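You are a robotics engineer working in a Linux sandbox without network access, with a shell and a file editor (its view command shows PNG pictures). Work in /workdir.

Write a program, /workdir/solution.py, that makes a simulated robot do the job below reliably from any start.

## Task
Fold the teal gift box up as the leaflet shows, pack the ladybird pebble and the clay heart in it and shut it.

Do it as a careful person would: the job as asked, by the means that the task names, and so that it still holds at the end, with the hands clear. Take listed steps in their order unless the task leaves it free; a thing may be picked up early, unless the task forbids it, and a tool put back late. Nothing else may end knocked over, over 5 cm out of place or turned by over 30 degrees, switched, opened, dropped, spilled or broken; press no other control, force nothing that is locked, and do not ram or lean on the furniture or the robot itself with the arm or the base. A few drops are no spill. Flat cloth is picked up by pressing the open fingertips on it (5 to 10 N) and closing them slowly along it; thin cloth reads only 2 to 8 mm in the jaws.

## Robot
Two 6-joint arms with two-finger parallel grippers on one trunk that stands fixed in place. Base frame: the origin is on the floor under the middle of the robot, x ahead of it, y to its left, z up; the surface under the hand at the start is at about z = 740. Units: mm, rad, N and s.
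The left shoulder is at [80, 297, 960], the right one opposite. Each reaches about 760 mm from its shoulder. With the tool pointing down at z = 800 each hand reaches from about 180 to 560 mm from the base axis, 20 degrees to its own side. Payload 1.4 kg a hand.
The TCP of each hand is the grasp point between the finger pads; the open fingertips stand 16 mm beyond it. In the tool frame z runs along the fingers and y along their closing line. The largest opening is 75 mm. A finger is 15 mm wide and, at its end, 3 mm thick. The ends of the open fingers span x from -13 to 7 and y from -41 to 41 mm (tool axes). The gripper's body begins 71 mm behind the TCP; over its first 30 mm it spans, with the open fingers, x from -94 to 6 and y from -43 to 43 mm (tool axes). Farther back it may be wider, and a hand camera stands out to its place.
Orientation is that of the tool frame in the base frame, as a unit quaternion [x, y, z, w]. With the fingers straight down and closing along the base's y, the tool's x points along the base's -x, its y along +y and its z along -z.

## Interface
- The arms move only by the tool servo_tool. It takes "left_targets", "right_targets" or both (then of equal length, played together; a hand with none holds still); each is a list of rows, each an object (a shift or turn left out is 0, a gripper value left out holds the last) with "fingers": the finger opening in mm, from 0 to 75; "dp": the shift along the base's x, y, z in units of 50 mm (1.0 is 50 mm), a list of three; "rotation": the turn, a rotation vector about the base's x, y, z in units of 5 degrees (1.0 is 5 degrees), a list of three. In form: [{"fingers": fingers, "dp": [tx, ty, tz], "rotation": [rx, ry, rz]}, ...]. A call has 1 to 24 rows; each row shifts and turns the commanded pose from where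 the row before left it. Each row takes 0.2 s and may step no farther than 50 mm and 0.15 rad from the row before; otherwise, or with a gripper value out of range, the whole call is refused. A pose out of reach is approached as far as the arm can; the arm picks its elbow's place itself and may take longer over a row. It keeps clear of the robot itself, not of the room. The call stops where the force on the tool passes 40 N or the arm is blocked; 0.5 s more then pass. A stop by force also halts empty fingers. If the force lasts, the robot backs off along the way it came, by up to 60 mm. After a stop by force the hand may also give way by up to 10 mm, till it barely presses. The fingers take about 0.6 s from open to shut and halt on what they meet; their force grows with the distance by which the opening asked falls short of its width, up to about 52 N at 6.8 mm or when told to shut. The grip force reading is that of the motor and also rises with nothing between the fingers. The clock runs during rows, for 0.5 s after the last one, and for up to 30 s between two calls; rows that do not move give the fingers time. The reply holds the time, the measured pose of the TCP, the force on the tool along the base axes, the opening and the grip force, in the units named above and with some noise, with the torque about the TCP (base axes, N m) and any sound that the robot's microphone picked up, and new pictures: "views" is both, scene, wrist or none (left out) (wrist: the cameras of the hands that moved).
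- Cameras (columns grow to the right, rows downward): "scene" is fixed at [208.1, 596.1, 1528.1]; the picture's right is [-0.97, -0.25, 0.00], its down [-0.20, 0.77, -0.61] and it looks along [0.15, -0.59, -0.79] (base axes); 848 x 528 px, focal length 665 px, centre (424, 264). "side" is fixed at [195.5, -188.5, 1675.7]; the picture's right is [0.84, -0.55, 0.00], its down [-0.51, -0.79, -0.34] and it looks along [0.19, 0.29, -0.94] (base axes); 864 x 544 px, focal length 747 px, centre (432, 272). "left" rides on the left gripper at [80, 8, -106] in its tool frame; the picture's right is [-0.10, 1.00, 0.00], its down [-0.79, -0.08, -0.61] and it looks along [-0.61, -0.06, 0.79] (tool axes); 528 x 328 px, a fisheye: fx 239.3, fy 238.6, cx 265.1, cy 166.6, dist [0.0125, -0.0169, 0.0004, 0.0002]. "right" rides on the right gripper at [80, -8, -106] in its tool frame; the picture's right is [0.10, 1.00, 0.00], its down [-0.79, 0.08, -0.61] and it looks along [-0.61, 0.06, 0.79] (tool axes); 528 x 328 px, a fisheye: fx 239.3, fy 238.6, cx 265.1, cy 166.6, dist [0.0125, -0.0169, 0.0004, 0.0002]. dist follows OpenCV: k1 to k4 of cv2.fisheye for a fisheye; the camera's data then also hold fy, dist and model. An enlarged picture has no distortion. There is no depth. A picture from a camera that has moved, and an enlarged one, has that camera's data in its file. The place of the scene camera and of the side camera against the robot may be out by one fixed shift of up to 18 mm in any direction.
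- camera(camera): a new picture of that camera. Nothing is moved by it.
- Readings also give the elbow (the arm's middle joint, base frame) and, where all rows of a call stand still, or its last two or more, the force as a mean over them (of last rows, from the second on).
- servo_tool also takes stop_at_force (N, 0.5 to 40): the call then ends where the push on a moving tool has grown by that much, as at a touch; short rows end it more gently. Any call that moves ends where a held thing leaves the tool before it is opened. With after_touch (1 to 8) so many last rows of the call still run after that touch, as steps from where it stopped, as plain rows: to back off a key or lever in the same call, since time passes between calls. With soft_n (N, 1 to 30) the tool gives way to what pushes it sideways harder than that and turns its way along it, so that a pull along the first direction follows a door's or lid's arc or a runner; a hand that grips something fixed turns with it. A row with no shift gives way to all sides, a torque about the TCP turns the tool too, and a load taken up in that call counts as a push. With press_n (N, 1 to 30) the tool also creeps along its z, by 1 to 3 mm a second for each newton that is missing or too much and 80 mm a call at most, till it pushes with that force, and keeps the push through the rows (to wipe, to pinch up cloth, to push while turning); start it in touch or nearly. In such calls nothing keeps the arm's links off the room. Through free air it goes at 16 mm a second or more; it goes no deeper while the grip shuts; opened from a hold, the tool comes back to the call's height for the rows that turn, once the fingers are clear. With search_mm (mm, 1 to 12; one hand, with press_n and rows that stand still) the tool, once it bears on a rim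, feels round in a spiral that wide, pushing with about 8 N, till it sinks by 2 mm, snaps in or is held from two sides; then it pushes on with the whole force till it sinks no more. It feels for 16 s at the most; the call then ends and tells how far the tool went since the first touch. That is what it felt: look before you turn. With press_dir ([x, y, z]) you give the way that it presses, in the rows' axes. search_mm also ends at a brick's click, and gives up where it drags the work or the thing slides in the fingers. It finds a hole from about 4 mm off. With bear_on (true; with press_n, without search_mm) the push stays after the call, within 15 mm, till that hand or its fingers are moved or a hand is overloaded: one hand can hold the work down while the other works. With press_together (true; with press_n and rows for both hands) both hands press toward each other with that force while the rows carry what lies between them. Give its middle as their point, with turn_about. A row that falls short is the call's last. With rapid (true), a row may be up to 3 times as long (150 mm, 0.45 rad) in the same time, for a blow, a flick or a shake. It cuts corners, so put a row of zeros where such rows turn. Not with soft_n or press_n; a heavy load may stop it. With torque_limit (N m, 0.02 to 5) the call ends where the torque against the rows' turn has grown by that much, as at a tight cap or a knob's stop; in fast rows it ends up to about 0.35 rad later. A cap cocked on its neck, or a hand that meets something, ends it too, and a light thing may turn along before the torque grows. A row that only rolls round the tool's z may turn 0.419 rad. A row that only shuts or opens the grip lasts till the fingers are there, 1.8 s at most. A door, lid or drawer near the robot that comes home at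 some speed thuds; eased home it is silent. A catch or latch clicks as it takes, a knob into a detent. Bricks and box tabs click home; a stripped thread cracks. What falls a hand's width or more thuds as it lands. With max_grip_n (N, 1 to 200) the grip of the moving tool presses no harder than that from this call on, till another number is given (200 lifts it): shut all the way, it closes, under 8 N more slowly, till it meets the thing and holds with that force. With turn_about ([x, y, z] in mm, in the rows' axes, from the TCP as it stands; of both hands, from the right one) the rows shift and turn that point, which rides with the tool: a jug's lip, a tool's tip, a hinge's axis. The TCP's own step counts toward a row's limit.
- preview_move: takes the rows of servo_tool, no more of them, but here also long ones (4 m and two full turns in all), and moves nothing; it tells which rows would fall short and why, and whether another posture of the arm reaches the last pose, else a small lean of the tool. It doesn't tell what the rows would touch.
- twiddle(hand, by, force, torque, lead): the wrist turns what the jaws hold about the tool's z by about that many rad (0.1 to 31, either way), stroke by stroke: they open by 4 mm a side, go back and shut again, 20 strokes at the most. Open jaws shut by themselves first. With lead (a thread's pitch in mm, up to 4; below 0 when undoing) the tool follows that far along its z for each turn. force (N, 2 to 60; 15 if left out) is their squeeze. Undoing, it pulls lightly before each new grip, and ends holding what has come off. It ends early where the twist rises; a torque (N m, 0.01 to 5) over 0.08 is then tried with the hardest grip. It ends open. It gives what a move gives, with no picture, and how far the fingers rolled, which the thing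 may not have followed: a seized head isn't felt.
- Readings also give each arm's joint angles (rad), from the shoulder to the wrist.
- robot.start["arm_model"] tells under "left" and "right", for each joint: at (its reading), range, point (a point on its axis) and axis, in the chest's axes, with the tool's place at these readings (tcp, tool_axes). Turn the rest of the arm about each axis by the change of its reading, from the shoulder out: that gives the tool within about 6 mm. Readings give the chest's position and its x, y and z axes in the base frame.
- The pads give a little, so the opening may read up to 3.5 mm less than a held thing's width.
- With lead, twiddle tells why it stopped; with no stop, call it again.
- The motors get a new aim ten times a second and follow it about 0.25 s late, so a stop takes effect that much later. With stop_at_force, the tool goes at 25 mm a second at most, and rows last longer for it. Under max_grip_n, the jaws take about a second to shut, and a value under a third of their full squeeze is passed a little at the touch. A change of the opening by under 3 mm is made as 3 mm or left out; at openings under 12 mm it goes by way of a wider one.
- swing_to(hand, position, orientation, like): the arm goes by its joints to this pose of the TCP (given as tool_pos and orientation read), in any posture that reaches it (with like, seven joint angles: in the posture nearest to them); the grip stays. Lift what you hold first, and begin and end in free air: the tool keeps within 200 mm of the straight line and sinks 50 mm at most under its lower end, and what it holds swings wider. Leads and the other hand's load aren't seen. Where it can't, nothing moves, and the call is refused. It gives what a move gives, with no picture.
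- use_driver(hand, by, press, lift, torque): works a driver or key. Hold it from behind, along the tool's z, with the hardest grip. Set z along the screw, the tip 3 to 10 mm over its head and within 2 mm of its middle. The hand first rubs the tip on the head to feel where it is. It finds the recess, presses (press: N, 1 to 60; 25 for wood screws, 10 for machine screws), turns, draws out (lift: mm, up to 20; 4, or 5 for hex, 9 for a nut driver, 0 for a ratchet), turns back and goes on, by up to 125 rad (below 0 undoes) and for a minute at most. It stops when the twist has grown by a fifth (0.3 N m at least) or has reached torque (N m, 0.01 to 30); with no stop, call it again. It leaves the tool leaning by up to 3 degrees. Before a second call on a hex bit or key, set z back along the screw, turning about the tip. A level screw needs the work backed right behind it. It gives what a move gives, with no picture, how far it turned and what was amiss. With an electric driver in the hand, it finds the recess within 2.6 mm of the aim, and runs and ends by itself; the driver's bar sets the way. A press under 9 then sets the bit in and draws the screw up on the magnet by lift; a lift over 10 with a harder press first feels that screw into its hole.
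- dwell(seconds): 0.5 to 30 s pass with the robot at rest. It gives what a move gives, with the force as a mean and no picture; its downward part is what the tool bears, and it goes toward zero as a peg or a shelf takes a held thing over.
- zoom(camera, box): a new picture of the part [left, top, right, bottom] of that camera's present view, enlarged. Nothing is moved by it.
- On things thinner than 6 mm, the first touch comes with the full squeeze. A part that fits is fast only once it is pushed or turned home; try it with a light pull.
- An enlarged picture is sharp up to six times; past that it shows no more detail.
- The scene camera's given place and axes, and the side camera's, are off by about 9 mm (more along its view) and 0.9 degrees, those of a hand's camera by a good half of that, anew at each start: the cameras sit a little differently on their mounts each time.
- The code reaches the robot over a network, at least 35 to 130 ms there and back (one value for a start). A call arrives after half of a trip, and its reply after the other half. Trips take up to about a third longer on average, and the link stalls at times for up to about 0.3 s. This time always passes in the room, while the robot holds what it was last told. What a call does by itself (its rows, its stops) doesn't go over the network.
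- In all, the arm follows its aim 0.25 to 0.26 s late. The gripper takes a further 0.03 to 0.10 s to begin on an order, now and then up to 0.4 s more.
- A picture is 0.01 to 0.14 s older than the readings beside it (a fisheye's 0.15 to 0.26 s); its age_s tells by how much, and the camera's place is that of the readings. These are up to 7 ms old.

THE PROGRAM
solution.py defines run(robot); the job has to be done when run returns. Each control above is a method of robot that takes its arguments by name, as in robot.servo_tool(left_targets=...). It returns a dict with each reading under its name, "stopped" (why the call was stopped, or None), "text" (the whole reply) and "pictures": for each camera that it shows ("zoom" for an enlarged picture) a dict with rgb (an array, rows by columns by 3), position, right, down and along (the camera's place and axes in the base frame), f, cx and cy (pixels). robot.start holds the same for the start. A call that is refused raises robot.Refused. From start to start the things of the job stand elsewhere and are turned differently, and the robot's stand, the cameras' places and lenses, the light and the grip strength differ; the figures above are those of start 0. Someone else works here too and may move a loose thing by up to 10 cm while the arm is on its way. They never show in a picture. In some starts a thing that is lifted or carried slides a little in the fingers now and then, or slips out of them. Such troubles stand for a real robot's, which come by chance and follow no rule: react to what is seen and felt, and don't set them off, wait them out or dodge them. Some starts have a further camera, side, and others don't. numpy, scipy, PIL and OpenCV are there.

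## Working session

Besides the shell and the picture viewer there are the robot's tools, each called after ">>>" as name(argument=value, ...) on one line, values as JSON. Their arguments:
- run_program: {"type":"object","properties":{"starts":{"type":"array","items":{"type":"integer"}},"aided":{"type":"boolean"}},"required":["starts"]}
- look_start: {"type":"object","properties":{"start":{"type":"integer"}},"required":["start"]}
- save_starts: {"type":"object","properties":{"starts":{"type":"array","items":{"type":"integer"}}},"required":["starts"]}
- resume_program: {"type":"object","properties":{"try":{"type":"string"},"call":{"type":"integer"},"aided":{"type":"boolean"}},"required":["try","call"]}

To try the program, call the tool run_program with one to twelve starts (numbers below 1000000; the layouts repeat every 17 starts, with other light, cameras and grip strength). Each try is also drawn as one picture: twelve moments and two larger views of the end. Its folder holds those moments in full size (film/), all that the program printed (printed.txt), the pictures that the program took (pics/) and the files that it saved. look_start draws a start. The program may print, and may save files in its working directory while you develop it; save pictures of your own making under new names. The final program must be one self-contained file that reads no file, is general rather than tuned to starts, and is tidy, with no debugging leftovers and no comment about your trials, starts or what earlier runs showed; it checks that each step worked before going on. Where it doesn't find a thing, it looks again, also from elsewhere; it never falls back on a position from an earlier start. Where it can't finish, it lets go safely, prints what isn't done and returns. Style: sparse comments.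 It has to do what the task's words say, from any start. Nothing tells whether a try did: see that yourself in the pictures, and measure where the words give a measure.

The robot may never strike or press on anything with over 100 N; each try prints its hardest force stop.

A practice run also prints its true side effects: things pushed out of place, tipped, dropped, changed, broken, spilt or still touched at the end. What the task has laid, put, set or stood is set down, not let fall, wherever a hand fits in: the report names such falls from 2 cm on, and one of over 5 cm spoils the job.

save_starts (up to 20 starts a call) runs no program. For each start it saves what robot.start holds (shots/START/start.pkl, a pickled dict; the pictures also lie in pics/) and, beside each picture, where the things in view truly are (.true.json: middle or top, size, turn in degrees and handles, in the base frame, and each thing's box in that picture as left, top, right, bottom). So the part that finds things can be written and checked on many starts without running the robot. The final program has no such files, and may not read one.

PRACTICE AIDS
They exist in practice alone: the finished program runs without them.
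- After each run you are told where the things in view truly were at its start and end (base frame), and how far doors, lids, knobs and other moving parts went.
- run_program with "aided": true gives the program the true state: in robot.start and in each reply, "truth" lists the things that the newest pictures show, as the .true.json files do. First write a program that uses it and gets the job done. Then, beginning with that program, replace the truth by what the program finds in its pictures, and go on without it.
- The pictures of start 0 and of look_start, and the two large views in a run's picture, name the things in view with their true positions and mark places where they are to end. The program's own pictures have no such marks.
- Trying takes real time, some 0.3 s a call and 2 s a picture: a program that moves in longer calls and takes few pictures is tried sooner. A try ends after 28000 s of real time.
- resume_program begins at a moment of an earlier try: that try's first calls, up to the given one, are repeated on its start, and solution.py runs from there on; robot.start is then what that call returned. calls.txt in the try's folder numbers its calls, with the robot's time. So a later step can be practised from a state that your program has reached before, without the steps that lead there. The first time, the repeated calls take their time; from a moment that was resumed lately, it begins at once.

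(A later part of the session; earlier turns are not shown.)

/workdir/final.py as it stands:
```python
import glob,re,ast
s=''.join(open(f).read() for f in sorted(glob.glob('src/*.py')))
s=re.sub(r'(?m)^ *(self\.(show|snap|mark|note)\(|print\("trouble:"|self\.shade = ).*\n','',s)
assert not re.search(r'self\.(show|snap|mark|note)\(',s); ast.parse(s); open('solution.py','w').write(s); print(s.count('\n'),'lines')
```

```bash
cd /workdir && sed -n 54,74p runs/135_start63/out.txt | cut -c1-220; echo; sed -n 88,105p runs/135_start63/out.txt | cut -c1-220; echo; sed -n 79,134p runs/135_start67/out.txt | cut -c1-200
```

```text
MARK flaps 233 t=381 cpu=18
   # 237 prise R p [ 50.6 -76.    1.6] err [ 0.6 -0.8 -3.4] F [ 0.8 -6.4 25.2] o 68.3 g 10.2
   # 238 prise R p [ 50.6 -74.9   4.3] err [ 0.6  0.3 -3.6] F [ 0.9 -6.2 26.2] o 67.8 g 15.3
   # 239 prise R p [ 50.8 -73.3   7.5] err [ 0.8  1.5 -3.3] F [ 1.3 -7.  25.8] o 67.5 g 13.3
   # 240 prise R p [ 50.9 -71.6  10.4] err [ 0.9  2.6 -3.2] F [ 1.8 -7.2 24.9] o 67.0 g 10.9
   # 241 prise R p [ 50.8 -71.6   9.5] err [ 0.8  1.8 -6.7] F [ 0.8 -4.1 24.8] o 51.0 g 0.3
243   prise [414.0, 4.0, 742.0] -89.0 0 front=7
  >> 244 stopped in row 3 (right hand): the force on the tool passed its limit at 40 N (the readings are from after the stop); the commanded pose is now the measured one
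trouble: a move was cut short (stopped in row 3 (right hand): the force on the tool passed its limit at 40 N (the readings are from after the stop); the commanded pose is now the measured one)
254 recover [418.2   0.9 -89.3]  | err [ 2.6  0.6 -0. ]  sh 0.78  
   # 258 prise R p [ 52.1 -76.9   1.6] err [ 2.1 -1.7 -3.3] F [ 0.4 -4.8 25.4] o 69.4 g 10.9
   # 259 prise R p [ 51.8 -76.1   4.4] err [ 1.8 -0.9 -3.3] F [ 0.7 -5.9 25.1] o 69.1 g 15.9
   # 260 prise R p [ 51.6 -74.6   7.6] err [ 1.6  0.3 -2.7] F [ 2.5 -6.5 25.3] o 68.3 g 12.7
   # 261 prise R p [ 51.6 -73.4   9.9] err [ 1.6  1.1 -3. ] F [-0.6 -2.8 25.1] o 66.7 g 10.1
   # 262 prise R p [ 52.  -73.9  11.6] err [ 2.  -0.2 -3.7] F [ 4.1 -8.6 25.1] o 62.4 g 8.6
   # 263 prise R p [ 52.6 -75.4  12.6] err [ 2.6 -2.5 -5. ] F [ 2.8 -8.2 24.9] o 57.0 g 11.7
265   prise [414.0, 4.0, 741.0] -89.0 0 front=40
271 raise_front [418.7   1.2 -89.4]  | err [0.7 0.6 0. ]  sh 0.79  
277   wall [415.0, 4.0, 741.0] -89.0 0 front=125
285 raise_front [419.    0.9 -89.2]  | err [0.9 0.8 0. ]  sh 0.91  
MARK raise_walls 285 t=482 cpu=20

365 stand_walls [418.4   0.9 -88.9] feR=94 beR=92 | err [ 1.3  0.1 -0. ] iL=2 feR=5 beR=10 iR=2 sh 0.89  BAD
372 stand_walls [418.4   0.8 -89.1] front=90 back=90 feL=103 beL=96 iL=21 feR=94 beR=92 | err [2.4 1.9 0.1] lid=2 feL=-4 iL=2 feR=5 beR=10 sh 0.77  BAD
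   # 375 roll R p [68.6 43.1 30.5] err [-5.4 11.1 12.5] F [ 0.9 -0.3  4.7] o 28.4 g 1.1
377   roll [421.0, 6.0, 741.0] -85.0 0 front=90 feL=107 beL=106 wL=-5 feR=92 beR=92 oR=90 tR=10 iR=140
  >> 378 stopped in row 6 (right hand): the held thing left the tool; the commanded pose is now the measured one
  >> 380 heard: click
  >> 380 stopped in row 10 (right hand): the force on the tool passed its limit at 64 N (the readings are from after the stop); the commanded pose is now the measured one
   # 382 press L p [-53.9  -3.4  60. ] err [2.2 1.1 6.2] F [0.8 2.9 1.1] o 35.9 g 0.0
   # 383 press L p [-53.6  -3.4  58.4] err [2.5 1.2 4.6] F [-0.8  1.6  6.1] o 35.9 g 0.1
   # 384 press L p [-54.6  -2.9  58. ] err [1.5 1.6 4.2] F [0.4 0.8 8. ] o 35.9 g 0.1
   # 385 press L p [-54.7  -3.7  57.3] err [1.4 0.8 3.4] F [ 0.1 -0.9 10.9] o 35.9 g 0.1
   # 386 press L p [-54.8  -3.7  56.9] err [1.3 0.8 3. ] F [-0.8  2.  13.7] o 35.9 g 0.1
   # 387 press L p [-55.8  -3.2  56.1] err [0.4 1.3 2.2] F [ 0.7 -0.7 17.1] o 35.9 g 0.1
   # 388 press L p [-55.7  -3.6  55.5] err [0.4 0.9 1.6] F [ 0.7  0.6 18.4] o 35.9 g 0.0
   # 388 latch R p [76.9 34.2 11.6] err [-1.6  2.2 -1.4] F [-2.9  3.8  2.5] o 12.2 g 0.0
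389   latch [423.0, 9.0, 741.0] -87.0 0 front=91 feL=94 feR=90 beR=90 oR=90 tR=92 iR=88
399 stays_locked [426.    5.7 -87.2] front=91 iL=20 feR=90 beR=90 oR=90 tR=92 iR=88 | err [ 1.5 -1.7  0. ] lid=3 wL=2 iL=3 tR=-4 iR=3 sh 0.92  
MARK lockright1 401 t=716 cpu=30

368 stand_walls [427.5   1.  -90.1] feR=95 | err [0.5 0.3 0.1] iL=2 feR=3 sh 0.94  
375 stand_walls [427.3   1.3 -90.2] front=92 back=83 feL=102 iL=19 feR=95 | err [1.6 0.2 0.2] lid=2 feL=-2 iL=2 feR=3 sh 0.85  
382 stand_walls [427.5   1.  -90.1] iL=19 feR=95 | err [0.4 0.1 0.1] iL=2 feR=2 sh 0.94  
389 stand_walls [427.3   1.3 -90.2] front=92 back=84 feL=103 iL=19 feR=95 | err [1.4 0.2 0.1] lid=2 feL=-3 iL=2 feR=2 sh 0.85  
396 stand_walls [427.6   1.  -90.1] iL=19 feR=95 | err [0.1 0.2 0.1] iL=2 sh 0.94  
403 stand_walls [427.7   1.2 -90.1] front=86 back=92 beL=93 wL=-4 iL=19 | err [ 1.   0.8 -0.1] back=-2 lid=3 beL=3 wL=4 iL=2 sh 0.82  
  >> 406 stopped in row 18 (right hand): the held thing left the tool; the commanded pose is now the measured one
   # 407 roll R p [68.6 42.4 31.1] err [-5.4 10.4 13.1] F [-2.1  1.2  2. ] o 28.9 g 0.4
409   roll [437.0, -2.0, 741.0] -87.0 0 front=87 feL=104 beL=102 wL=-5 feR=90 beR=90 oR=90 tR=10 iR=140
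  >> 410 stopped in row 2 (right hand): the held thing left the tool; the commanded pose is now the measured one
  >> 411 stopped in row 8 (right hand): the held thing left the tool; the commanded pose is now the measured one
  >> 413 stopped in row 17 (right hand): the held thing left the tool; the commanded pose is now the measured one
  >> 414 stopped in row 17 (right hand): the force on the tool passed its limit at 40 N (the readings are from after the stop); the commanded pose is now the measured one
   # 416 press L p [-54.2   0.2  61.5] err [4.2 2.6 8.6] F [-0.6 -0.4  4.3] o 35.4 g 0.1
   # 417 press L p [-55.2   3.5  59.4] err [3.2 5.8 6.5] F [ 1.3 -0.8  8.4] o 35.4 g 0.1
   # 418 press L p [-56.5   8.3  55.8] err [ 2.  10.6  3. ] F [0.2 1.  8.1] o 35.4 g 0.1
   # 419 press L p [-56.5   9.9  54.4] err [ 1.9 12.2  1.5] F [-0.3  3.5 12.1] o 35.0 g 0.1
   # 420 press L p [-56.7   9.2  53.7] err [ 1.8 11.6  0.8] F [-0.2  2.5 13.5] o 35.0 g 0.1
   # 421 press L p [-57.3   8.8  52.4] err [ 1.1 11.2 -0.5] F [ 0.6 -1.  17. ] o 34.7 g 0.1
   # 422 press L p [-57.4   8.8  51.7] err [ 1.  11.2 -1.2] F [ 0.4  1.  19.9] o 34.7 g 0.0
   # 422 latch R p [75.5 40.5 16.5] err [-3.1  8.5  3.5] F [-1.6  4.4  4.1] o 11.6 g 0.5
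423   latch [442.0, 1.0, 741.0] -92.0 0 front=90 back=79 feL=95 feR=90 beR=90 oR=90 tR=63 iR=115
   # 425 latch R p [83.9 31.6  4.2] err [-1.1 -0.4 -8.8] F [ 4.1 -0.2 27.9] o 12.9 g 8.2
426   latch [441.0, 1.0, 741.0] -92.0 0 front=90 back=80 feL=95 feR=90 beR=90 oR=90 tR=71 iR=109
  >> 427 stopped in row 23 (right hand): the held thing left the tool; the commanded pose is now the measured one
   # 428 latch R p [83.1 35.7  5.5] err [ 4.4  3.7 -7.5] F [-2.4  2.  25.6] o 11.6 g 0.0
429   latch [442.0, 1.0, 741.0] -91.0 0 front=80 back=80 feL=94 feR=90 beR=90 oR=90 tR=69 iR=109
   # 431 latch R p [82.4 33.8  4.4] err [-2.6  1.8 -8.6] F [ 5.  -2.9 30. ] o 13.3 g 13.6
432   latch [442.0, 1.0, 741.0] -91.0 0 front=80 back=80 feL=95 feR=91 beR=91 oR=91 tR=69 iR=109
  >> 433 stopped in row 4 (right hand): the force on the tool passed its limit at 40 N (the readings are from after the stop); the commanded pose is now the measured one
   # 435 press L p [-57.    6.   58.1] err [1.4 8.3 5.3] F [ 0.1 -0.1  5.3] o 35.4 g 0.1
   # 436 press L p [-57.5   5.8  56.8] err [0.9 8.2 3.9] F [0.5 0.2 7.1] o 35.4 g 0.1
   # 437 press L p [-57.    5.2  55.6] err [1.4 7.5 2.8] F [ 0.2 -0.9 10.4] o 35.0 g 0.1
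   # 438 press L p [-56.8   4.7  55.1] err [1.6 7.1 2.2] F [-0.1 -1.  12.8] o 35.0 g 0.0
   # 439 press L p [-58.6   5.   54.3] err [-0.2  7.3  1.4] F [ 0.9  0.3 13.4] o 35.0 g 0.1
   # 440 press L p [-58.3   4.9  53.4] err [0.1 7.3 0.6] F [-0.5  1.9 16.4] o 35.0 g 0.0
   # 441 press L p [-58.    4.6  52.8] err [ 0.5  6.9 -0. ] F [ 0.8  0.2 18.8] o 34.7 g 0.1
   # 441 latch R p [77.4 35.5 15.1] err [-1.2  3.5  2.1] F [-3.1  3.5  2.8] o 10.5 g 0.3
442   latch [437.0, 1.0, 741.0] -91.0 0 front=80 back=80 feL=93 beL=94 feR=90 beR=90 oR=90 tR=67 iR=112
   # 444 latch R p [83.7 27.3  2.9] err [ -1.3  -4.7 -10.1] F [ 4.1 -2.  34.1] o 11.6 g 11.7
445   latch [437.0, 1.0, 741.0] -91.0 0 front=81 back=81 feL=93 beL=93 feR=90 beR=90 oR=90 tR=77 iR=104
   # 447 latch R p [82.7 29.1  3.5] err [ 4.1 -2.9 -9.5] F [-3.5  4.9 30.6] o 13.3 g 0.3
448   latch [437.0, 1.0, 741.0] -91.0 0 front=81 back=81 feL=93 beL=93 feR=89 beR=89 oR=90 tR=79 iR=100
  >> 449 heard: click
  >> 450 stopped in row 7 (right hand): the force on the tool passed its limit at 44 N (the readings are from after the stop); the commanded pose is now the measured one
   # 452 press L p [-57.5   7.2  57.7] err [1.  9.5 4.8] F [ 2.1 -0.7  4.7] o 35.4 g 0.0
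   # 453 press L p [-57.7   6.3  56.1] err [0.7 8.7 3.3] F [ 1.4 -2.6  7.6] o 35.0 g 0.0
   # 454 press L p [-57.7   6.8  55.7] err [0.7 9.2 2.8] F [-0.5  2.1  9.7] o 35.0 g 0.0
   # 455 press L p [-58.7   6.5  54.7] err [-0.2  8.9  1.9] F [ 0.6  0.4 10.7] o 35.0 g 0.2
   # 456 press L p [-58.6   6.1  53.9] err [-0.2  8.4  1.1] F [ 1.2 -3.4 14.5] o 35.0 g 0.0
   # 457 press L p [-58.1   5.7  53.3] err [0.3 8.1 0.4] F [-0.3 -1.  17.6] o 34.7 g 0.0
   # 458 press L p [-58.5   5.2  52.4] err [-0.1  7.5 -0.4] F [ 0.2  0.1 17.3] o 34.7 g 0.0
   # 458 latch R p [75.9 38.  14. ] err [-2.6  6.   1. ] F [-3.7  4.1  4.5] o 11.9 g 0.0
459   latch [440.0, 4.0, 741.0] -91.0 0 front=88 back=88 feL=93 beL=93 feR=89 beR=89 oR=90 tR=78 iR=101
469 stays_locked [432.6  13.5 -88.4] front=88 iL=19 feR=89 beR=89 oR=90 tR=88 iR=92 | err [ 0.6 -1.7  0. ] lid=2 wL=2 iL=2 wR=4 tR=3 sh 0.89  
MARK lockright1 471 t=830 cpu=33
```

```bash
cd /workdir && python3 final.py && python3 -m pyflakes solution.py 2>&1 | head; grep -n -E "truth|print\(|open\(" solution.py
```

```text
1593 lines
python3.13: No module named pyflakes
1591:        print(f"Stopped because {trouble}. Not done: {', '.join(undone.values())}.")
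```

>>> run_program(starts=[71,72,73,74,75,76,77,78,79,80])

```text
start 71: the program ran to its end; ended at 1038 s after 540 calls; force stops 0; side effects: none; picture: runs/136_start71/film.png
truly, at the start (base frame, mm): teal gift box middle [336.0, 133.0, 741.0], turned -106.0 degrees; ladybird pebble middle [291.0, 343.0, 751.0], turned -168.0 degrees; teal gift box inside top [340.0, 132.0, 743.0], turned -106.0 degrees; clay heart middle [401.0, -106.0, 748.0], turned -32.0 degrees; teal gift box right wall top middle [295.0, -9.0, 741.0], turned to -0.0 degrees (shut 90.0, open 0.0); teal gift box right inner wall middle [286.0, -41.0, 741.0], turned to -0.0 degrees (shut 90.0, open 0.0); teal gift box right outer wall middle [304.0, 23.0, 741.0], turned to -0.0 degrees (shut 90.0, open 0.0); teal gift box right front ear middle [233.0, 57.0, 741.0], turned to -0.0 degrees (shut 90.0, open 0.0); teal gift box right back ear middle [383.0, 14.0, 741.0], turned to 0.0 degrees (shut 90.0, open 0.0); teal gift box left front ear middle [289.0, 252.0, 741.0], turned to -0.0 degrees (shut 90.0, open 0.0); teal gift box left wall top middle [377.0, 275.0, 741.0], turned to -0.0 degrees (shut 90.0, open 0.0); teal gift box left outer wall middle [367.0, 242.0, 741.0], turned to -0.0 degrees (shut 90.0, open 0.0); teal gift box left inner wall middle [386.0, 306.0, 741.0], turned to -0.0 degrees (shut 90.0, open 0.0); teal gift box front wall middle [260.0, 155.0, 741.0], turned to 0.0 degrees (shut 90.0, open 0.0); teal gift box left back ear middle [439.0, 208.0, 741.0], turned to 0.0 degrees (shut 90.0, open 0.0); teal gift box back wall middle [412.0, 111.0, 741.0], turned to -0.0 degrees (shut 90.0, open 0.0)
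truly, at the end (base frame, mm): teal gift box middle [426.0, 4.0, 741.0], turned -89.0 degrees; ladybird pebble middle [425.0, 30.0, 754.0], turned -171.0 degrees; clay heart middle [428.0, -26.0, 751.0], turned -41.0 degrees; teal gift box right wall top middle [428.0, -76.0, 802.0], turned to 91.5 degrees (shut 90.0, open 0.0); teal gift box left wall top middle [425.0, 85.0, 802.0], turned to 92.8 degrees (shut 90.0, open 0.0); teal gift box right front ear middle [400.0, -76.0, 771.0], turned to 89.5 degrees (shut 90.0, open 0.0); teal gift box right outer wall middle [428.0, -79.0, 772.0], turned to 89.6 degrees (shut 90.0, open 0.0); teal gift box left front ear middle [397.0, 84.0, 771.0], turned to 90.0 degrees (shut 90.0, open 0.0); teal gift box left outer wall middle [425.0, 88.0, 772.0], turned to 89.6 degrees (shut 90.0, open 0.0); white one-by-four window frame middle [322.0, -393.0, 761.0], turned 93.0 degrees; teal gift box right inner wall middle [428.0, -72.0, 773.0], turned to 87.8 degrees (shut 90.0, open 0.0); teal gift box left inner wall middle [425.0, 81.0, 773.0], turned to 86.6 degrees (shut 90.0, open 0.0); teal gift box right lid wing middle [429.0, -65.0, 778.0], turned to 95.8 degrees (shut 90.0, open 0.0); teal gift box left lid wing middle [427.0, 75.0, 778.0], turned to 93.3 degrees (shut 90.0, open 0.0); teal gift box left back ear middle [452.0, 85.0, 770.0], turned to 90.1 degrees (shut 90.0, open 0.0); pink two-by-three brick middle [474.0, -385.0, 752.0], turned -88.0 degrees
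truly, parts that move: teal gift box right wall top turns from 90 (shut) to 0 (open) degrees: -0 at the start, -0.1 to 94 on the way, 91.5 at the end; teal gift box right inner wall turns from 90 (shut) to 0 (open) degrees: -0 at the start, -0 to 138.7 on the way, 87.8 at the end; teal gift box right outer wall turns from 90 (shut) to 0 (open) degrees: -0 at the start, -0.1 to 90.5 on the way, 89.6 at the end; teal gift box right front ear turns from 90 (shut) to 0 (open) degrees: -0 at the start, -0 to 171.5 on the way, 89.5 at the end; teal gift box right back ear turns from 90 (shut) to 0 (open) degrees: 0 at the start, -0.5 to 159.1 on the way, 89.4 at the end; teal gift box left front ear turns from 90 (shut) to 0 (open) degrees: -0 at the start, -0 to 172 on the way, 90 at the end; teal gift box left wall top turns from 90 (shut) to 0 (open) degrees: -0 at the start, -0.3 to 94.1 on the way, 92.8 at the end; teal gift box left outer wall turns from 90 (shut) to 0 (open) degrees: -0 at the start, -1.9 to 90.5 on the way, 89.6 at the end

start 72: the program ran to its end; ended at 1122 s after 566 calls; force stops 0; side effects: none; picture: runs/136_start72/film.png
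truly, at the start (base frame, mm): teal gift box middle [445.0, -62.0, 741.0], turned 13.0 degrees; ladybird pebble middle [404.0, 245.0, 751.0], turned 39.0 degrees; teal gift box inside top [445.0, -58.0, 743.0], turned 13.0 degrees; clay heart middle [579.0, -266.0, 748.0], turned -120.0 degrees; white one-by-four window frame middle [372.0, -493.0, 761.0], turned 93.0 degrees; black one-by-two brick middle [368.0, -574.0, 752.0], turned -88.0 degrees; orange three-by-eight building plate middle [449.0, -525.0, 745.0], turned 89.0 degrees; pink two-by-three brick middle [523.0, -563.0, 752.0], turned 89.0 degrees; pink two-by-three brick middle [524.0, -485.0, 752.0], turned -88.0 degrees; mercury ball middle [423.0, 663.0, 773.0], turned -170.0 degrees; white two-by-three brick middle [589.0, -580.0, 752.0], turned 93.0 degrees; light blue two-by-four brick middle [587.0, -494.0, 752.0], turned -87.0 degrees; white two-by-three brick middle [588.0, -662.0, 752.0], turned 88.0 degrees; teal gift box tuck flap middle [394.0, 164.0, 741.0], turned to -0.0 degrees (shut 90.0, open 0.0); painting block middle [498.0, 695.0, 750.0], turned -90.0 degrees; neptune ball middle [573.0, 663.0, 781.0], turned -170.0 degrees
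truly, at the end (base frame, mm): teal gift box middle [422.0, 10.0, 741.0], turned -87.0 degrees; ladybird pebble middle [422.0, 35.0, 754.0], turned -2.0 degrees; teal gift box inside top [426.0, 10.0, 743.0], turned -87.0 degrees; clay heart middle [424.0, -21.0, 751.0], turned -35.0 degrees; teal gift box left wall top middle [418.0, 90.0, 802.0], turned to 92.9 degrees (shut 90.0, open 0.0); teal gift box right wall top middle [426.0, -70.0, 803.0], turned to 90.4 degrees (shut 90.0, open 0.0); teal gift box left outer wall middle [418.0, 93.0, 772.0], turned to 89.6 degrees (shut 90.0, open 0.0); teal gift box left front ear middle [390.0, 88.0, 771.0], turned to 90.0 degrees (shut 90.0, open 0.0); teal gift box left inner wall middle [418.0, 86.0, 773.0], turned to 86.5 degrees (shut 90.0, open 0.0); teal gift box right front ear middle [398.0, -71.0, 771.0], turned to 89.4 degrees (shut 90.0, open 0.0); teal gift box left lid wing middle [420.0, 80.0, 778.0], turned to 94.9 degrees (shut 90.0, open 0.0); teal gift box right outer wall middle [426.0, -73.0, 772.0], turned to 89.5 degrees (shut 90.0, open 0.0); teal gift box left back ear middle [445.0, 91.0, 770.0], turned to 90.0 degrees (shut 90.0, open 0.0); teal gift box right inner wall middle [426.0, -66.0, 773.0], turned to 88.9 degrees (shut 90.0, open 0.0); teal gift box right lid wing middle [427.0, -60.0, 778.0], turned to 95.4 degrees (shut 90.0, open 0.0); teal gift box right back ear middle [453.0, -69.0, 770.0], turned to 89.4 degrees (shut 90.0, open 0.0)
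truly, parts that move: teal gift box tuck flap turns from 90 (shut) to 0 (open) degrees: -0 at the start, -0 to 126.9 on the way, 88.1 at the end; teal gift box left lid wing turns from 90 (shut) to 0 (open) degrees: 0 at the start, -5.3 to 163.5 on the way, 94.9 at the end; teal gift box lid turns from 90 (shut) to 0 (open) degrees: -0 at the start, -3.3 to 91.5 on the way, 91.5 at the end; teal gift box right lid wing turns from 90 (shut) to 0 (open) degrees: 0 at the start, 0 to 166.4 on the way, 95.4 at the end; teal gift box left front ear turns from 90 (shut) to 0 (open) degrees: -0 at the start, -0 to 169.9 on the way, 90 at the end; teal gift box left inner wall turns from 90 (shut) to 0 (open) degrees: -0 at the start, -0 to 136.6 on the way, 86.5 at the end; teal gift box left wall top turns from 90 (shut) to 0 (open) degrees: -0 at the start, -0.4 to 94.1 on the way, 92.9 at the end; teal gift box left outer wall turns from 90 (shut) to 0 (open) degrees: -0 at the start, -0.9 to 90.4 on the way, 89.6 at the end

start 73: the program ran to its end; ended at 986 s after 493 calls; force stops 1, the hardest at 64 N; side effects: none; picture: runs/136_start73/film.png
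truly, at the start (base frame, mm): teal gift box middle [431.0, 48.0, 741.0], turned -114.0 degrees; ladybird pebble middle [420.0, 364.0, 751.0], turned -28.0 degrees; teal gift box inside top [434.0, 46.0, 743.0], turned -114.0 degrees; clay heart middle [578.0, -200.0, 748.0], turned -131.0 degrees; teal gift box front wall middle [358.0, 80.0, 741.0], turned to 0.0 degrees (shut 90.0, open 0.0); teal gift box left front ear middle [400.0, 172.0, 741.0], turned to -0.0 degrees (shut 90.0, open 0.0); white one-by-four window frame middle [422.0, -393.0, 761.0], turned 93.0 degrees; black one-by-two brick middle [418.0, -474.0, 752.0], turned -88.0 degrees; teal gift box right front ear middle [318.0, -14.0, 741.0], turned to -0.0 degrees (shut 90.0, open 0.0); teal gift box left outer wall middle [476.0, 152.0, 741.0], turned to -0.0 degrees (shut 90.0, open 0.0); teal gift box left wall top middle [490.0, 183.0, 741.0], turned to -0.0 degrees (shut 90.0, open 0.0); teal gift box left inner wall middle [503.0, 213.0, 741.0], turned to -0.0 degrees (shut 90.0, open 0.0); teal gift box right outer wall middle [385.0, -57.0, 741.0], turned to -0.0 degrees (shut 90.0, open 0.0); orange three-by-eight building plate middle [499.0, -425.0, 745.0], turned 89.0 degrees; teal gift box back wall middle [503.0, 16.0, 741.0], turned to -0.0 degrees (shut 90.0, open 0.0); teal gift box right wall top middle [371.0, -88.0, 741.0], turned to -0.0 degrees (shut 90.0, open 0.0)
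truly, at the end (base frame, mm): teal gift box middle [432.0, 5.0, 741.0], turned -90.0 degrees; ladybird pebble middle [432.0, 29.0, 754.0], turned 2.0 degrees; teal gift box inside top [436.0, 5.0, 743.0], turned -90.0 degrees; clay heart middle [428.0, -14.0, 751.0], turned 137.0 degrees; teal gift box left wall top middle [432.0, 86.0, 802.0], turned to 91.8 degrees (shut 90.0, open 0.0); teal gift box right wall top middle [431.0, -75.0, 802.0], turned to 91.3 degrees (shut 90.0, open 0.0); teal gift box left front ear middle [404.0, 86.0, 771.0], turned to 90.0 degrees (shut 90.0, open 0.0); teal gift box left outer wall middle [432.0, 89.0, 772.0], turned to 89.6 degrees (shut 90.0, open 0.0); white one-by-four window frame middle [422.0, -393.0, 761.0], turned 93.0 degrees; teal gift box left inner wall middle [432.0, 82.0, 773.0], turned to 87.5 degrees (shut 90.0, open 0.0); teal gift box left lid wing middle [434.0, 76.0, 778.0], turned to 93.6 degrees (shut 90.0, open 0.0); teal gift box right front ear middle [403.0, -74.0, 771.0], turned to 89.5 degrees (shut 90.0, open 0.0); teal gift box right outer wall middle [431.0, -78.0, 772.0], turned to 89.5 degrees (shut 90.0, open 0.0); teal gift box left back ear middle [459.0, 85.0, 770.0], turned to 90.1 degrees (shut 90.0, open 0.0); teal gift box right inner wall middle [431.0, -71.0, 773.0], turned to 88.0 degrees (shut 90.0, open 0.0); teal gift box right lid wing middle [433.0, -65.0, 778.0], turned to 94.2 degrees (shut 90.0, open 0.0)
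truly, parts that move: teal gift box front wall turns from 90 (shut) to 0 (open) degrees: 0 at the start, 0 to 127.4 on the way, 89.2 at the end; teal gift box left front ear turns from 90 (shut) to 0 (open) degrees: -0 at the start, -0 to 172 on the way, 90 at the end; teal gift box right front ear turns from 90 (shut) to 0 (open) degrees: -0 at the start, -0 to 172 on the way, 89.5 at the end; teal gift box left outer wall turns from 90 (shut) to 0 (open) degrees: -0 at the start, -1 to 90.5 on the way, 89.6 at the end; teal gift box left wall top turns from 90 (shut) to 0 (open) degrees: -0 at the start, -0.3 to 93.3 on the way, 91.8 at the end; teal gift box left inner wall turns from 90 (shut) to 0 (open) degrees: -0 at the start, -0 to 136.7 on the way, 87.5 at the end; teal gift box right outer wall turns from 90 (shut) to 0 (open) degrees: -0 at the start, -0.1 to 90.5 on the way, 89.5 at the end; teal gift box back wall turns from 90 (shut) to 0 (open) degrees: -0 at the start, -0 to 93 on the way, 91.2 at the end

start 74: the program ran to its end; ended at 1060 s after 518 calls; force stops 0; side effects: none; picture: runs/136_start74/film.png
truly, at the start (base frame, mm): teal gift box middle [442.0, -62.0, 741.0], turned -59.0 degrees; ladybird pebble middle [575.0, 180.0, 751.0], turned 153.0 degrees; teal gift box inside top [446.0, -60.0, 743.0], turned -59.0 degrees; clay heart middle [496.0, -356.0, 748.0], turned 162.0 degrees; white one-by-four window frame middle [372.0, -543.0, 761.0], turned 93.0 degrees; black one-by-two brick middle [368.0, -624.0, 752.0], turned -88.0 degrees; mercury ball middle [423.0, 613.0, 773.0], turned -170.0 degrees; orange three-by-eight building plate middle [449.0, -575.0, 745.0], turned 89.0 degrees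; neptune ball middle [573.0, 613.0, 781.0], turned -170.0 degrees; painting block middle [498.0, 645.0, 750.0], turned -90.0 degrees; pink two-by-three brick middle [524.0, -535.0, 752.0], turned -88.0 degrees; pink two-by-three brick middle [523.0, -613.0, 752.0], turned 89.0 degrees; light blue two-by-four brick middle [587.0, -544.0, 752.0], turned -87.0 degrees; white two-by-three brick middle [589.0, -630.0, 752.0], turned 93.0 degrees; white two-by-three brick middle [588.0, -712.0, 752.0], turned 88.0 degrees; teal gift box left inner wall middle [350.0, 94.0, 741.0], turned to -0.0 degrees (shut 90.0, open 0.0)
truly, at the end (base frame, mm): teal gift box middle [434.0, 0.0, 741.0], turned -87.0 degrees; ladybird pebble middle [434.0, 26.0, 754.0], turned 177.0 degrees; teal gift box inside top [438.0, 0.0, 743.0], turned -87.0 degrees; clay heart middle [433.0, -19.0, 751.0], turned 143.0 degrees; teal gift box left wall top middle [430.0, 80.0, 802.0], turned to 92.8 degrees (shut 90.0, open 0.0); teal gift box right wall top middle [437.0, -80.0, 802.0], turned to 91.5 degrees (shut 90.0, open 0.0); teal gift box right front ear middle [409.0, -81.0, 771.0], turned to 89.4 degrees (shut 90.0, open 0.0); teal gift box left front ear middle [402.0, 79.0, 771.0], turned to 90.0 degrees (shut 90.0, open 0.0); teal gift box left outer wall middle [430.0, 84.0, 772.0], turned to 89.6 degrees (shut 90.0, open 0.0); teal gift box right outer wall middle [438.0, -83.0, 772.0], turned to 89.5 degrees (shut 90.0, open 0.0); teal gift box left inner wall middle [431.0, 76.0, 773.0], turned to 86.6 degrees (shut 90.0, open 0.0); teal gift box right inner wall middle [437.0, -76.0, 773.0], turned to 87.8 degrees (shut 90.0, open 0.0); teal gift box left lid wing middle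 [432.0, 71.0, 778.0], turned to 94.2 degrees (shut 90.0, open 0.0); teal gift box right lid wing middle [439.0, -70.0, 778.0], turned to 94.6 degrees (shut 90.0, open 0.0); teal gift box left back ear middle [457.0, 81.0, 770.0], turned to 90.0 degrees (shut 90.0, open 0.0); teal gift box right back ear middle [464.0, -79.0, 770.0], turned to 89.4 degrees (shut 90.0, open 0.0)
truly, parts that move: teal gift box left inner wall turns from 90 (shut) to 0 (open) degrees: -0 at the start, -0 to 138.8 on the way, 86.6 at the end; teal gift box left wall top turns from 90 (shut) to 0 (open) degrees: -0 at the start, -0.4 to 94.2 on the way, 92.8 at the end; teal gift box left outer wall turns from 90 (shut) to 0 (open) degrees: -0 at the start, -1.8 to 90.5 on the way, 89.6 at the end; teal gift box left back ear turns from 90 (shut) to 0 (open) degrees: 0 at the start, -0.6 to 169.8 on the way, 90 at the end; teal gift box left lid wing turns from 90 (shut) to 0 (open) degrees: 0 at the start, 0 to 163.2 on the way, 94.2 at the end; teal gift box right front ear turns from 90 (shut) to 0 (open) degrees: -0 at the start, -0 to 172 on the way, 89.4 at the end; teal gift box front wall turns from 90 (shut) to 0 (open) degrees: 0 at the start, 0 to 124.2 on the way, 89.2 at the end; teal gift box right outer wall turns from 90 (shut) to 0 (open) degrees: -0 at the start, -0.1 to 90.5 on the way, 89.5 at the end

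start 75: the program ran to its end; ended at 1153 s after 591 calls; force stops 0; side effects: none; picture: runs/136_start75/film.png
truly, at the start (base frame, mm): teal gift box middle [364.0, -8.0, 741.0], turned -98.0 degrees; ladybird pebble middle [286.0, 249.0, 751.0], turned -126.0 degrees; teal gift box inside top [368.0, -8.0, 743.0], turned -98.0 degrees; clay heart middle [290.0, -398.0, 748.0], turned -104.0 degrees; teal gift box right inner wall middle [340.0, -187.0, 741.0], turned to -0.0 degrees (shut 90.0, open 0.0); teal gift box right wall top middle [345.0, -154.0, 741.0], turned to -0.0 degrees (shut 90.0, open 0.0); teal gift box right outer wall middle [349.0, -121.0, 741.0], turned to -0.0 degrees (shut 90.0, open 0.0); teal gift box right back ear middle [428.0, -118.0, 741.0], turned to 0.0 degrees (shut 90.0, open 0.0); teal gift box right front ear middle [273.0, -98.0, 741.0], turned to -0.0 degrees (shut 90.0, open 0.0); teal gift box left front ear middle [300.0, 103.0, 741.0], turned to -0.0 degrees (shut 90.0, open 0.0); teal gift box right lid wing middle [507.0, -122.0, 741.0], turned to 0.0 degrees (shut 90.0, open 0.0); teal gift box left outer wall middle [379.0, 105.0, 741.0], turned to -0.0 degrees (shut 90.0, open 0.0); teal gift box left wall top middle [384.0, 139.0, 741.0], turned to -0.0 degrees (shut 90.0, open 0.0); teal gift box left inner wall middle [388.0, 172.0, 741.0], turned to -0.0 degrees (shut 90.0, open 0.0); teal gift box back wall middle [443.0, -18.0, 741.0], turned to -0.0 degrees (shut 90.0, open 0.0); teal gift box front wall middle [286.0, 3.0, 741.0], turned to 0.0 degrees (shut 90.0, open 0.0)
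truly, at the end (base frame, mm): teal gift box middle [427.0, -1.0, 741.0], turned -90.0 degrees; teal gift box inside top [431.0, -1.0, 743.0], turned -90.0 degrees; clay heart middle [426.0, -32.0, 751.0], turned -45.0 degrees; teal gift box left wall top middle [427.0, 79.0, 802.0], turned to 92.7 degrees (shut 90.0, open 0.0); teal gift box right wall top middle [427.0, -81.0, 802.0], turned to 91.8 degrees (shut 90.0, open 0.0); teal gift box left front ear middle [399.0, 79.0, 771.0], turned to 90.0 degrees (shut 90.0, open 0.0); teal gift box left outer wall middle [427.0, 83.0, 772.0], turned to 89.6 degrees (shut 90.0, open 0.0); teal gift box right front ear middle [399.0, -81.0, 771.0], turned to 89.4 degrees (shut 90.0, open 0.0); teal gift box right outer wall middle [427.0, -85.0, 772.0], turned to 89.6 degrees (shut 90.0, open 0.0); teal gift box left inner wall middle [427.0, 75.0, 773.0], turned to 86.6 degrees (shut 90.0, open 0.0); teal gift box right inner wall middle [427.0, -77.0, 773.0], turned to 87.5 degrees (shut 90.0, open 0.0); teal gift box left lid wing middle [428.0, 69.0, 778.0], turned to 96.2 degrees (shut 90.0, open 0.0); teal gift box right lid wing middle [428.0, -71.0, 778.0], turned to 94.5 degrees (shut 90.0, open 0.0); teal gift box left back ear middle [454.0, 79.0, 770.0], turned to 90.0 degrees (shut 90.0, open 0.0); teal gift box right back ear middle [454.0, -81.0, 770.0], turned to 89.4 degrees (shut 90.0, open 0.0); teal gift box lid middle [427.0, -1.0, 800.0], turned to 91.5 degrees (shut 90.0, open 0.0)
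truly, parts that move: teal gift box right inner wall turns from 90 (shut) to 0 (open) degrees: -0 at the start, -0 to 136.5 on the way, 87.5 at the end; teal gift box right wall top turns from 90 (shut) to 0 (open) degrees: -0 at the start, -0 to 94 on the way, 91.8 at the end; teal gift box right outer wall turns from 90 (shut) to 0 (open) degrees: -0 at the start, -0.1 to 90.5 on the way, 89.6 at the end; teal gift box right back ear turns from 90 (shut) to 0 (open) degrees: 0 at the start, -0.6 to 167.4 on the way, 89.4 at the end; teal gift box right front ear turns from 90 (shut) to 0 (open) degrees: -0 at the start, -0 to 172 on the way, 89.4 at the end; teal gift box left front ear turns from 90 (shut) to 0 (open) degrees: -0 at the start, -0 to 171.7 on the way, 90 at the end; teal gift box right lid wing turns from 90 (shut) to 0 (open) degrees: 0 at the start, 0 to 163.3 on the way, 94.5 at the end; teal gift box left outer wall turns from 90 (shut) to 0 (open) degrees: -0 at the start, -1.4 to 90.5 on the way, 89.6 at the end

start 76: the program ran to its end; ended at 1114 s after 576 calls; force stops 0; side effects: none; picture: runs/136_start76/film.png
truly, at the start (base frame, mm): teal gift box middle [309.0, -129.0, 741.0], turned -100.0 degrees; ladybird pebble middle [437.0, 144.0, 751.0], turned -143.0 degrees; teal gift box inside top [313.0, -130.0, 743.0], turned -100.0 degrees; clay heart middle [444.0, -338.0, 748.0], turned 18.0 degrees; mercury ball middle [323.0, 563.0, 773.0], turned -170.0 degrees; teal gift box right outer wall middle [289.0, -241.0, 741.0], turned to -0.0 degrees (shut 90.0, open 0.0); teal gift box right back ear middle [368.0, -243.0, 741.0], turned to 0.0 degrees (shut 90.0, open 0.0); teal gift box right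 wall top middle [283.0, -274.0, 741.0], turned to -0.0 degrees (shut 90.0, open 0.0); teal gift box right inner wall middle [277.0, -307.0, 741.0], turned to -0.0 degrees (shut 90.0, open 0.0); neptune ball middle [473.0, 563.0, 781.0], turned -170.0 degrees; teal gift box right front ear middle [214.0, -214.0, 741.0], turned to -0.0 degrees (shut 90.0, open 0.0); teal gift box back wall middle [388.0, -143.0, 741.0], turned to -0.0 degrees (shut 90.0, open 0.0); teal gift box right lid wing middle [447.0, -250.0, 741.0], turned to 0.0 degrees (shut 90.0, open 0.0); painting block middle [398.0, 595.0, 750.0], turned -90.0 degrees; teal gift box front wall middle [232.0, -115.0, 741.0], turned to 0.0 degrees (shut 90.0, open 0.0); teal gift box lid middle [464.0, -157.0, 741.0], turned to -0.0 degrees (shut 90.0, open 0.0)
truly, at the end (base frame, mm): teal gift box middle [437.0, -31.0, 741.0], turned -93.0 degrees; ladybird pebble middle [440.0, -6.0, 754.0], turned -178.0 degrees; teal gift box inside top [441.0, -31.0, 743.0], turned -93.0 degrees; teal gift box right wall top middle [432.0, -111.0, 802.0], turned to 91.7 degrees (shut 90.0, open 0.0); teal gift box right outer wall middle [432.0, -115.0, 772.0], turned to 89.6 degrees (shut 90.0, open 0.0); teal gift box right front ear middle [404.0, -109.0, 771.0], turned to 89.6 degrees (shut 90.0, open 0.0); teal gift box right inner wall middle [432.0, -107.0, 773.0], turned to 87.6 degrees (shut 90.0, open 0.0); teal gift box right lid wing middle [434.0, -101.0, 778.0], turned to 95.6 degrees (shut 90.0, open 0.0); teal gift box right back ear middle [459.0, -113.0, 770.0], turned to 89.4 degrees (shut 90.0, open 0.0); teal gift box left wall top middle [442.0, 49.0, 802.0], turned to 92.0 degrees (shut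 90.0, open 0.0); teal gift box left front ear middle [414.0, 50.0, 771.0], turned to 89.7 degrees (shut 90.0, open 0.0); teal gift box lid middle [437.0, -31.0, 800.0], turned to 91.5 degrees (shut 90.0, open 0.0); teal gift box left outer wall middle [442.0, 52.0, 772.0], turned to 89.6 degrees (shut 90.0, open 0.0); teal gift box left inner wall middle [442.0, 45.0, 773.0], turned to 87.3 degrees (shut 90.0, open 0.0); teal gift box left lid wing middle [443.0, 39.0, 778.0], turned to 94.6 degrees (shut 90.0, open 0.0); teal gift box front wall middle [388.0, -28.0, 772.0], turned to 89.2 degrees (shut 90.0, open 0.0)
truly, parts that move: teal gift box right outer wall turns from 90 (shut) to 0 (open) degrees: -0 at the start, -0.1 to 90.5 on the way, 89.6 at the end; teal gift box right back ear turns from 90 (shut) to 0 (open) degrees: 0 at the start, -0.5 to 164.4 on the way, 89.4 at the end; teal gift box right wall top turns from 90 (shut) to 0 (open) degrees: -0 at the start, -0 to 94.4 on the way, 91.7 at the end; teal gift box right inner wall turns from 90 (shut) to 0 (open) degrees: -0 at the start, -0 to 138.5 on the way, 87.6 at the end; teal gift box right front ear turns from 90 (shut) to 0 (open) degrees: -0 at the start, -0 to 171.8 on the way, 89.6 at the end; teal gift box back wall turns from 90 (shut) to 0 (open) degrees: -0 at the start, -0 to 93 on the way, 91.2 at the end; teal gift box right lid wing turns from 90 (shut) to 0 (open) degrees: 0 at the start, 0 to 164.5 on the way, 95.6 at the end; teal gift box front wall turns from 90 (shut) to 0 (open) degrees: 0 at the start, 0 to 121.6 on the way, 89.2 at the end

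start 77: the program ran to its end; ended at 1072 s after 532 calls; force stops 0; side effects: none; picture: runs/136_start77/film.png
truly, at the start (base frame, mm): teal gift box middle [432.0, 18.0, 741.0], turned 142.0 degrees; ladybird pebble middle [470.0, 266.0, 751.0], turned 176.0 degrees; teal gift box inside top [429.0, 15.0, 743.0], turned 142.0 degrees; clay heart middle [474.0, -302.0, 748.0], turned -17.0 degrees; teal gift box right lid wing middle [261.0, -47.0, 741.0], turned to -0.0 degrees (shut 90.0, open 0.0); teal gift box tuck flap middle [289.0, -164.0, 741.0], turned to -0.0 degrees (shut 90.0, open 0.0); teal gift box lid middle [334.0, -105.0, 741.0], turned to -0.0 degrees (shut 90.0, open 0.0); teal gift box right back ear middle [304.0, 20.0, 741.0], turned to 0.0 degrees (shut 90.0, open 0.0); teal gift box back wall middle [383.0, -44.0, 741.0], turned to -0.0 degrees (shut 90.0, open 0.0); teal gift box left lid wing middle [409.0, -163.0, 741.0], turned to 0.0 degrees (shut 90.0, open 0.0); teal gift box right outer wall middle [342.0, 89.0, 741.0], turned to -0.0 degrees (shut 90.0, open 0.0); teal gift box left back ear middle [463.0, -105.0, 741.0], turned to 0.0 degrees (shut 90.0, open 0.0); teal gift box right wall top middle [316.0, 110.0, 741.0], turned to -0.0 degrees (shut 90.0, open 0.0); teal gift box right inner wall middle [290.0, 130.0, 741.0], turned to -0.0 degrees (shut 90.0, open 0.0); mercury ball middle [473.0, 713.0, 773.0], turned -170.0 degrees; teal gift box left outer wall middle [521.0, -52.0, 741.0], turned to -0.0 degrees (shut 90.0, open 0.0)
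truly, at the end (base frame, mm): teal gift box middle [427.0, 3.0, 741.0], turned -88.0 degrees; ladybird pebble middle [427.0, 27.0, 754.0], turned -177.0 degrees; teal gift box inside top [431.0, 3.0, 743.0], turned -88.0 degrees; clay heart middle [430.0, -27.0, 751.0], turned -40.0 degrees; teal gift box left wall top middle [424.0, 83.0, 803.0], turned to 84.4 degrees (shut 90.0, open 0.0); teal gift box right wall top middle [429.0, -77.0, 802.0], turned to 91.0 degrees (shut 90.0, open 0.0); teal gift box right front ear middle [401.0, -78.0, 771.0], turned to 89.4 degrees (shut 90.0, open 0.0); teal gift box left front ear middle [396.0, 82.0, 771.0], turned to 89.9 degrees (shut 90.0, open 0.0); teal gift box right outer wall middle [429.0, -81.0, 772.0], turned to 89.5 degrees (shut 90.0, open 0.0); teal gift box left outer wall middle [424.0, 86.0, 772.0], turned to 89.6 degrees (shut 90.0, open 0.0); teal gift box left inner wall middle [425.0, 79.0, 773.0], turned to 94.9 degrees (shut 90.0, open 0.0); teal gift box right inner wall middle [429.0, -73.0, 773.0], turned to 88.4 degrees (shut 90.0, open 0.0); teal gift box left lid wing middle [426.0, 73.0, 778.0], turned to 93.8 degrees (shut 90.0, open 0.0); teal gift box right lid wing middle [430.0, -67.0, 778.0], turned to 94.8 degrees (shut 90.0, open 0.0); teal gift box left back ear middle [451.0, 84.0, 770.0], turned to 90.0 degrees (shut 90.0, open 0.0); teal gift box right back ear middle [456.0, -76.0, 770.0], turned to 89.4 degrees (shut 90.0, open 0.0)
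truly, parts that move: teal gift box right lid wing turns from 90 (shut) to 0 (open) degrees: -0 at the start, -0.1 to 163.6 on the way, 94.8 at the end; teal gift box tuck flap turns from 90 (shut) to 0 (open) degrees: -0 at the start, -0 to 122.1 on the way, 88.1 at the end; teal gift box lid turns from 90 (shut) to 0 (open) degrees: -0 at the start, -4 to 91.5 on the way, 91.5 at the end; teal gift box right back ear turns from 90 (shut) to 0 (open) degrees: 0 at the start, -0.6 to 164 on the way, 89.4 at the end; teal gift box back wall turns from 90 (shut) to 0 (open) degrees: -0 at the start, -0 to 93 on the way, 91.2 at the end; teal gift box left lid wing turns from 90 (shut) to 0 (open) degrees: 0 at the start, -0.8 to 162 on the way, 93.8 at the end; teal gift box right outer wall turns from 90 (shut) to 0 (open) degrees: -0 at the start, -0.1 to 90.4 on the way, 89.5 at the end; teal gift box left back ear turns from 90 (shut) to 0 (open) degrees: 0 at the start, -0.6 to 168.6 on the way, 90 at the end

start 78: the program ran to its end; ended at 1298 s after 673 calls; force stops 4, the hardest at 40 N; side effects: none; picture: runs/136_start78/film.png
truly, at the start (base frame, mm): teal gift box middle [509.0, -59.0, 741.0], turned 89.0 degrees; ladybird pebble middle [409.0, 195.0, 751.0], turned -150.0 degrees; teal gift box inside top [505.0, -59.0, 743.0], turned 89.0 degrees; clay heart middle [355.0, -268.0, 748.0], turned -180.0 degrees; teal gift box left lid wing middle [351.0, -151.0, 741.0], turned to 0.0 degrees (shut 90.0, open 0.0); teal gift box left back ear middle [430.0, -159.0, 741.0], turned to 0.0 degrees (shut 90.0, open 0.0); teal gift box lid middle [352.0, -57.0, 741.0], turned to -0.0 degrees (shut 90.0, open 0.0);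 teal gift box tuck flap middle [278.0, -56.0, 741.0], turned to -0.0 degrees (shut 90.0, open 0.0); teal gift box left wall top middle [508.0, -207.0, 741.0], turned to -0.0 degrees (shut 90.0, open 0.0); teal gift box left inner wall middle [507.0, -240.0, 741.0], turned to -0.0 degrees (shut 90.0, open 0.0); teal gift box left outer wall middle [508.0, -173.0, 741.0], turned to -0.0 degrees (shut 90.0, open 0.0); teal gift box back wall middle [430.0, -58.0, 741.0], turned to -0.0 degrees (shut 90.0, open 0.0); mercury ball middle [373.0, 563.0, 773.0], turned -170.0 degrees; teal gift box right lid wing middle [353.0, 37.0, 741.0], turned to 0.0 degrees (shut 90.0, open 0.0); teal gift box left front ear middle [586.0, -161.0, 741.0], turned to -0.0 degrees (shut 90.0, open 0.0); teal gift box right back ear middle [432.0, 43.0, 741.0], turned to 0.0 degrees (shut 90.0, open 0.0)
truly, at the end (base frame, mm): teal gift box middle [438.0, -21.0, 741.0], turned -93.0 degrees; ladybird pebble middle [439.0, 8.0, 754.0], turned 90.0 degrees; teal gift box inside top [442.0, -21.0, 743.0], turned -93.0 degrees; clay heart middle [435.0, -40.0, 751.0], turned 137.0 degrees; teal gift box right wall top middle [434.0, -101.0, 802.0], turned to 90.9 degrees (shut 90.0, open 0.0); teal gift box right front ear middle [406.0, -100.0, 771.0], turned to 89.4 degrees (shut 90.0, open 0.0); teal gift box right outer wall middle [434.0, -105.0, 772.0], turned to 89.5 degrees (shut 90.0, open 0.0); teal gift box right inner wall middle [434.0, -97.0, 773.0], turned to 88.4 degrees (shut 90.0, open 0.0); teal gift box right lid wing middle [436.0, -92.0, 778.0], turned to 93.9 degrees (shut 90.0, open 0.0); teal gift box right back ear middle [461.0, -102.0, 770.0], turned to 89.4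 degrees (shut 90.0, open 0.0); teal gift box left wall top middle [441.0, 59.0, 802.0], turned to 92.7 degrees (shut 90.0, open 0.0); teal gift box left front ear middle [413.0, 60.0, 771.0], turned to 90.0 degrees (shut 90.0, open 0.0); teal gift box left outer wall middle [441.0, 62.0, 772.0], turned to 89.6 degrees (shut 90.0, open 0.0); teal gift box left inner wall middle [441.0, 55.0, 773.0], turned to 86.6 degrees (shut 90.0, open 0.0); teal gift box left lid wing middle [442.0, 50.0, 778.0], turned to 92.2 degrees (shut 90.0, open 0.0); teal gift box left back ear middle [468.0, 57.0, 770.0], turned to 90.0 degrees (shut 90.0, open 0.0)
truly, parts that move: teal gift box left lid wing turns from 90 (shut) to 0 (open) degrees: 0 at the start, -5.3 to 163.1 on the way, 92.2 at the end; teal gift box left back ear turns from 90 (shut) to 0 (open) degrees: 0 at the start, -0.5 to 170.3 on the way, 90 at the end; teal gift box lid turns from 90 (shut) to 0 (open) degrees: -0 at the start, -4.1 to 91.5 on the way, 91.5 at the end; teal gift box tuck flap turns from 90 (shut) to 0 (open) degrees: -0 at the start, -0 to 122.1 on the way, 88.1 at the end; teal gift box left wall top turns from 90 (shut) to 0 (open) degrees: -0 at the start, -0.3 to 94 on the way, 92.7 at the end; teal gift box left inner wall turns from 90 (shut) to 0 (open) degrees: -0 at the start, -0 to 136.7 on the way, 86.6 at the end; teal gift box left outer wall turns from 90 (shut) to 0 (open) degrees: -0 at the start, -1.2 to 90.4 on the way, 89.6 at the end; teal gift box back wall turns from 90 (shut) to 0 (open) degrees: -0 at the start, -0 to 93 on the way, 91.2 at the end

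start 79: the program ran to its end; ended at 1022 s after 525 calls; force stops 0; side effects: none; picture: runs/136_start79/film.png
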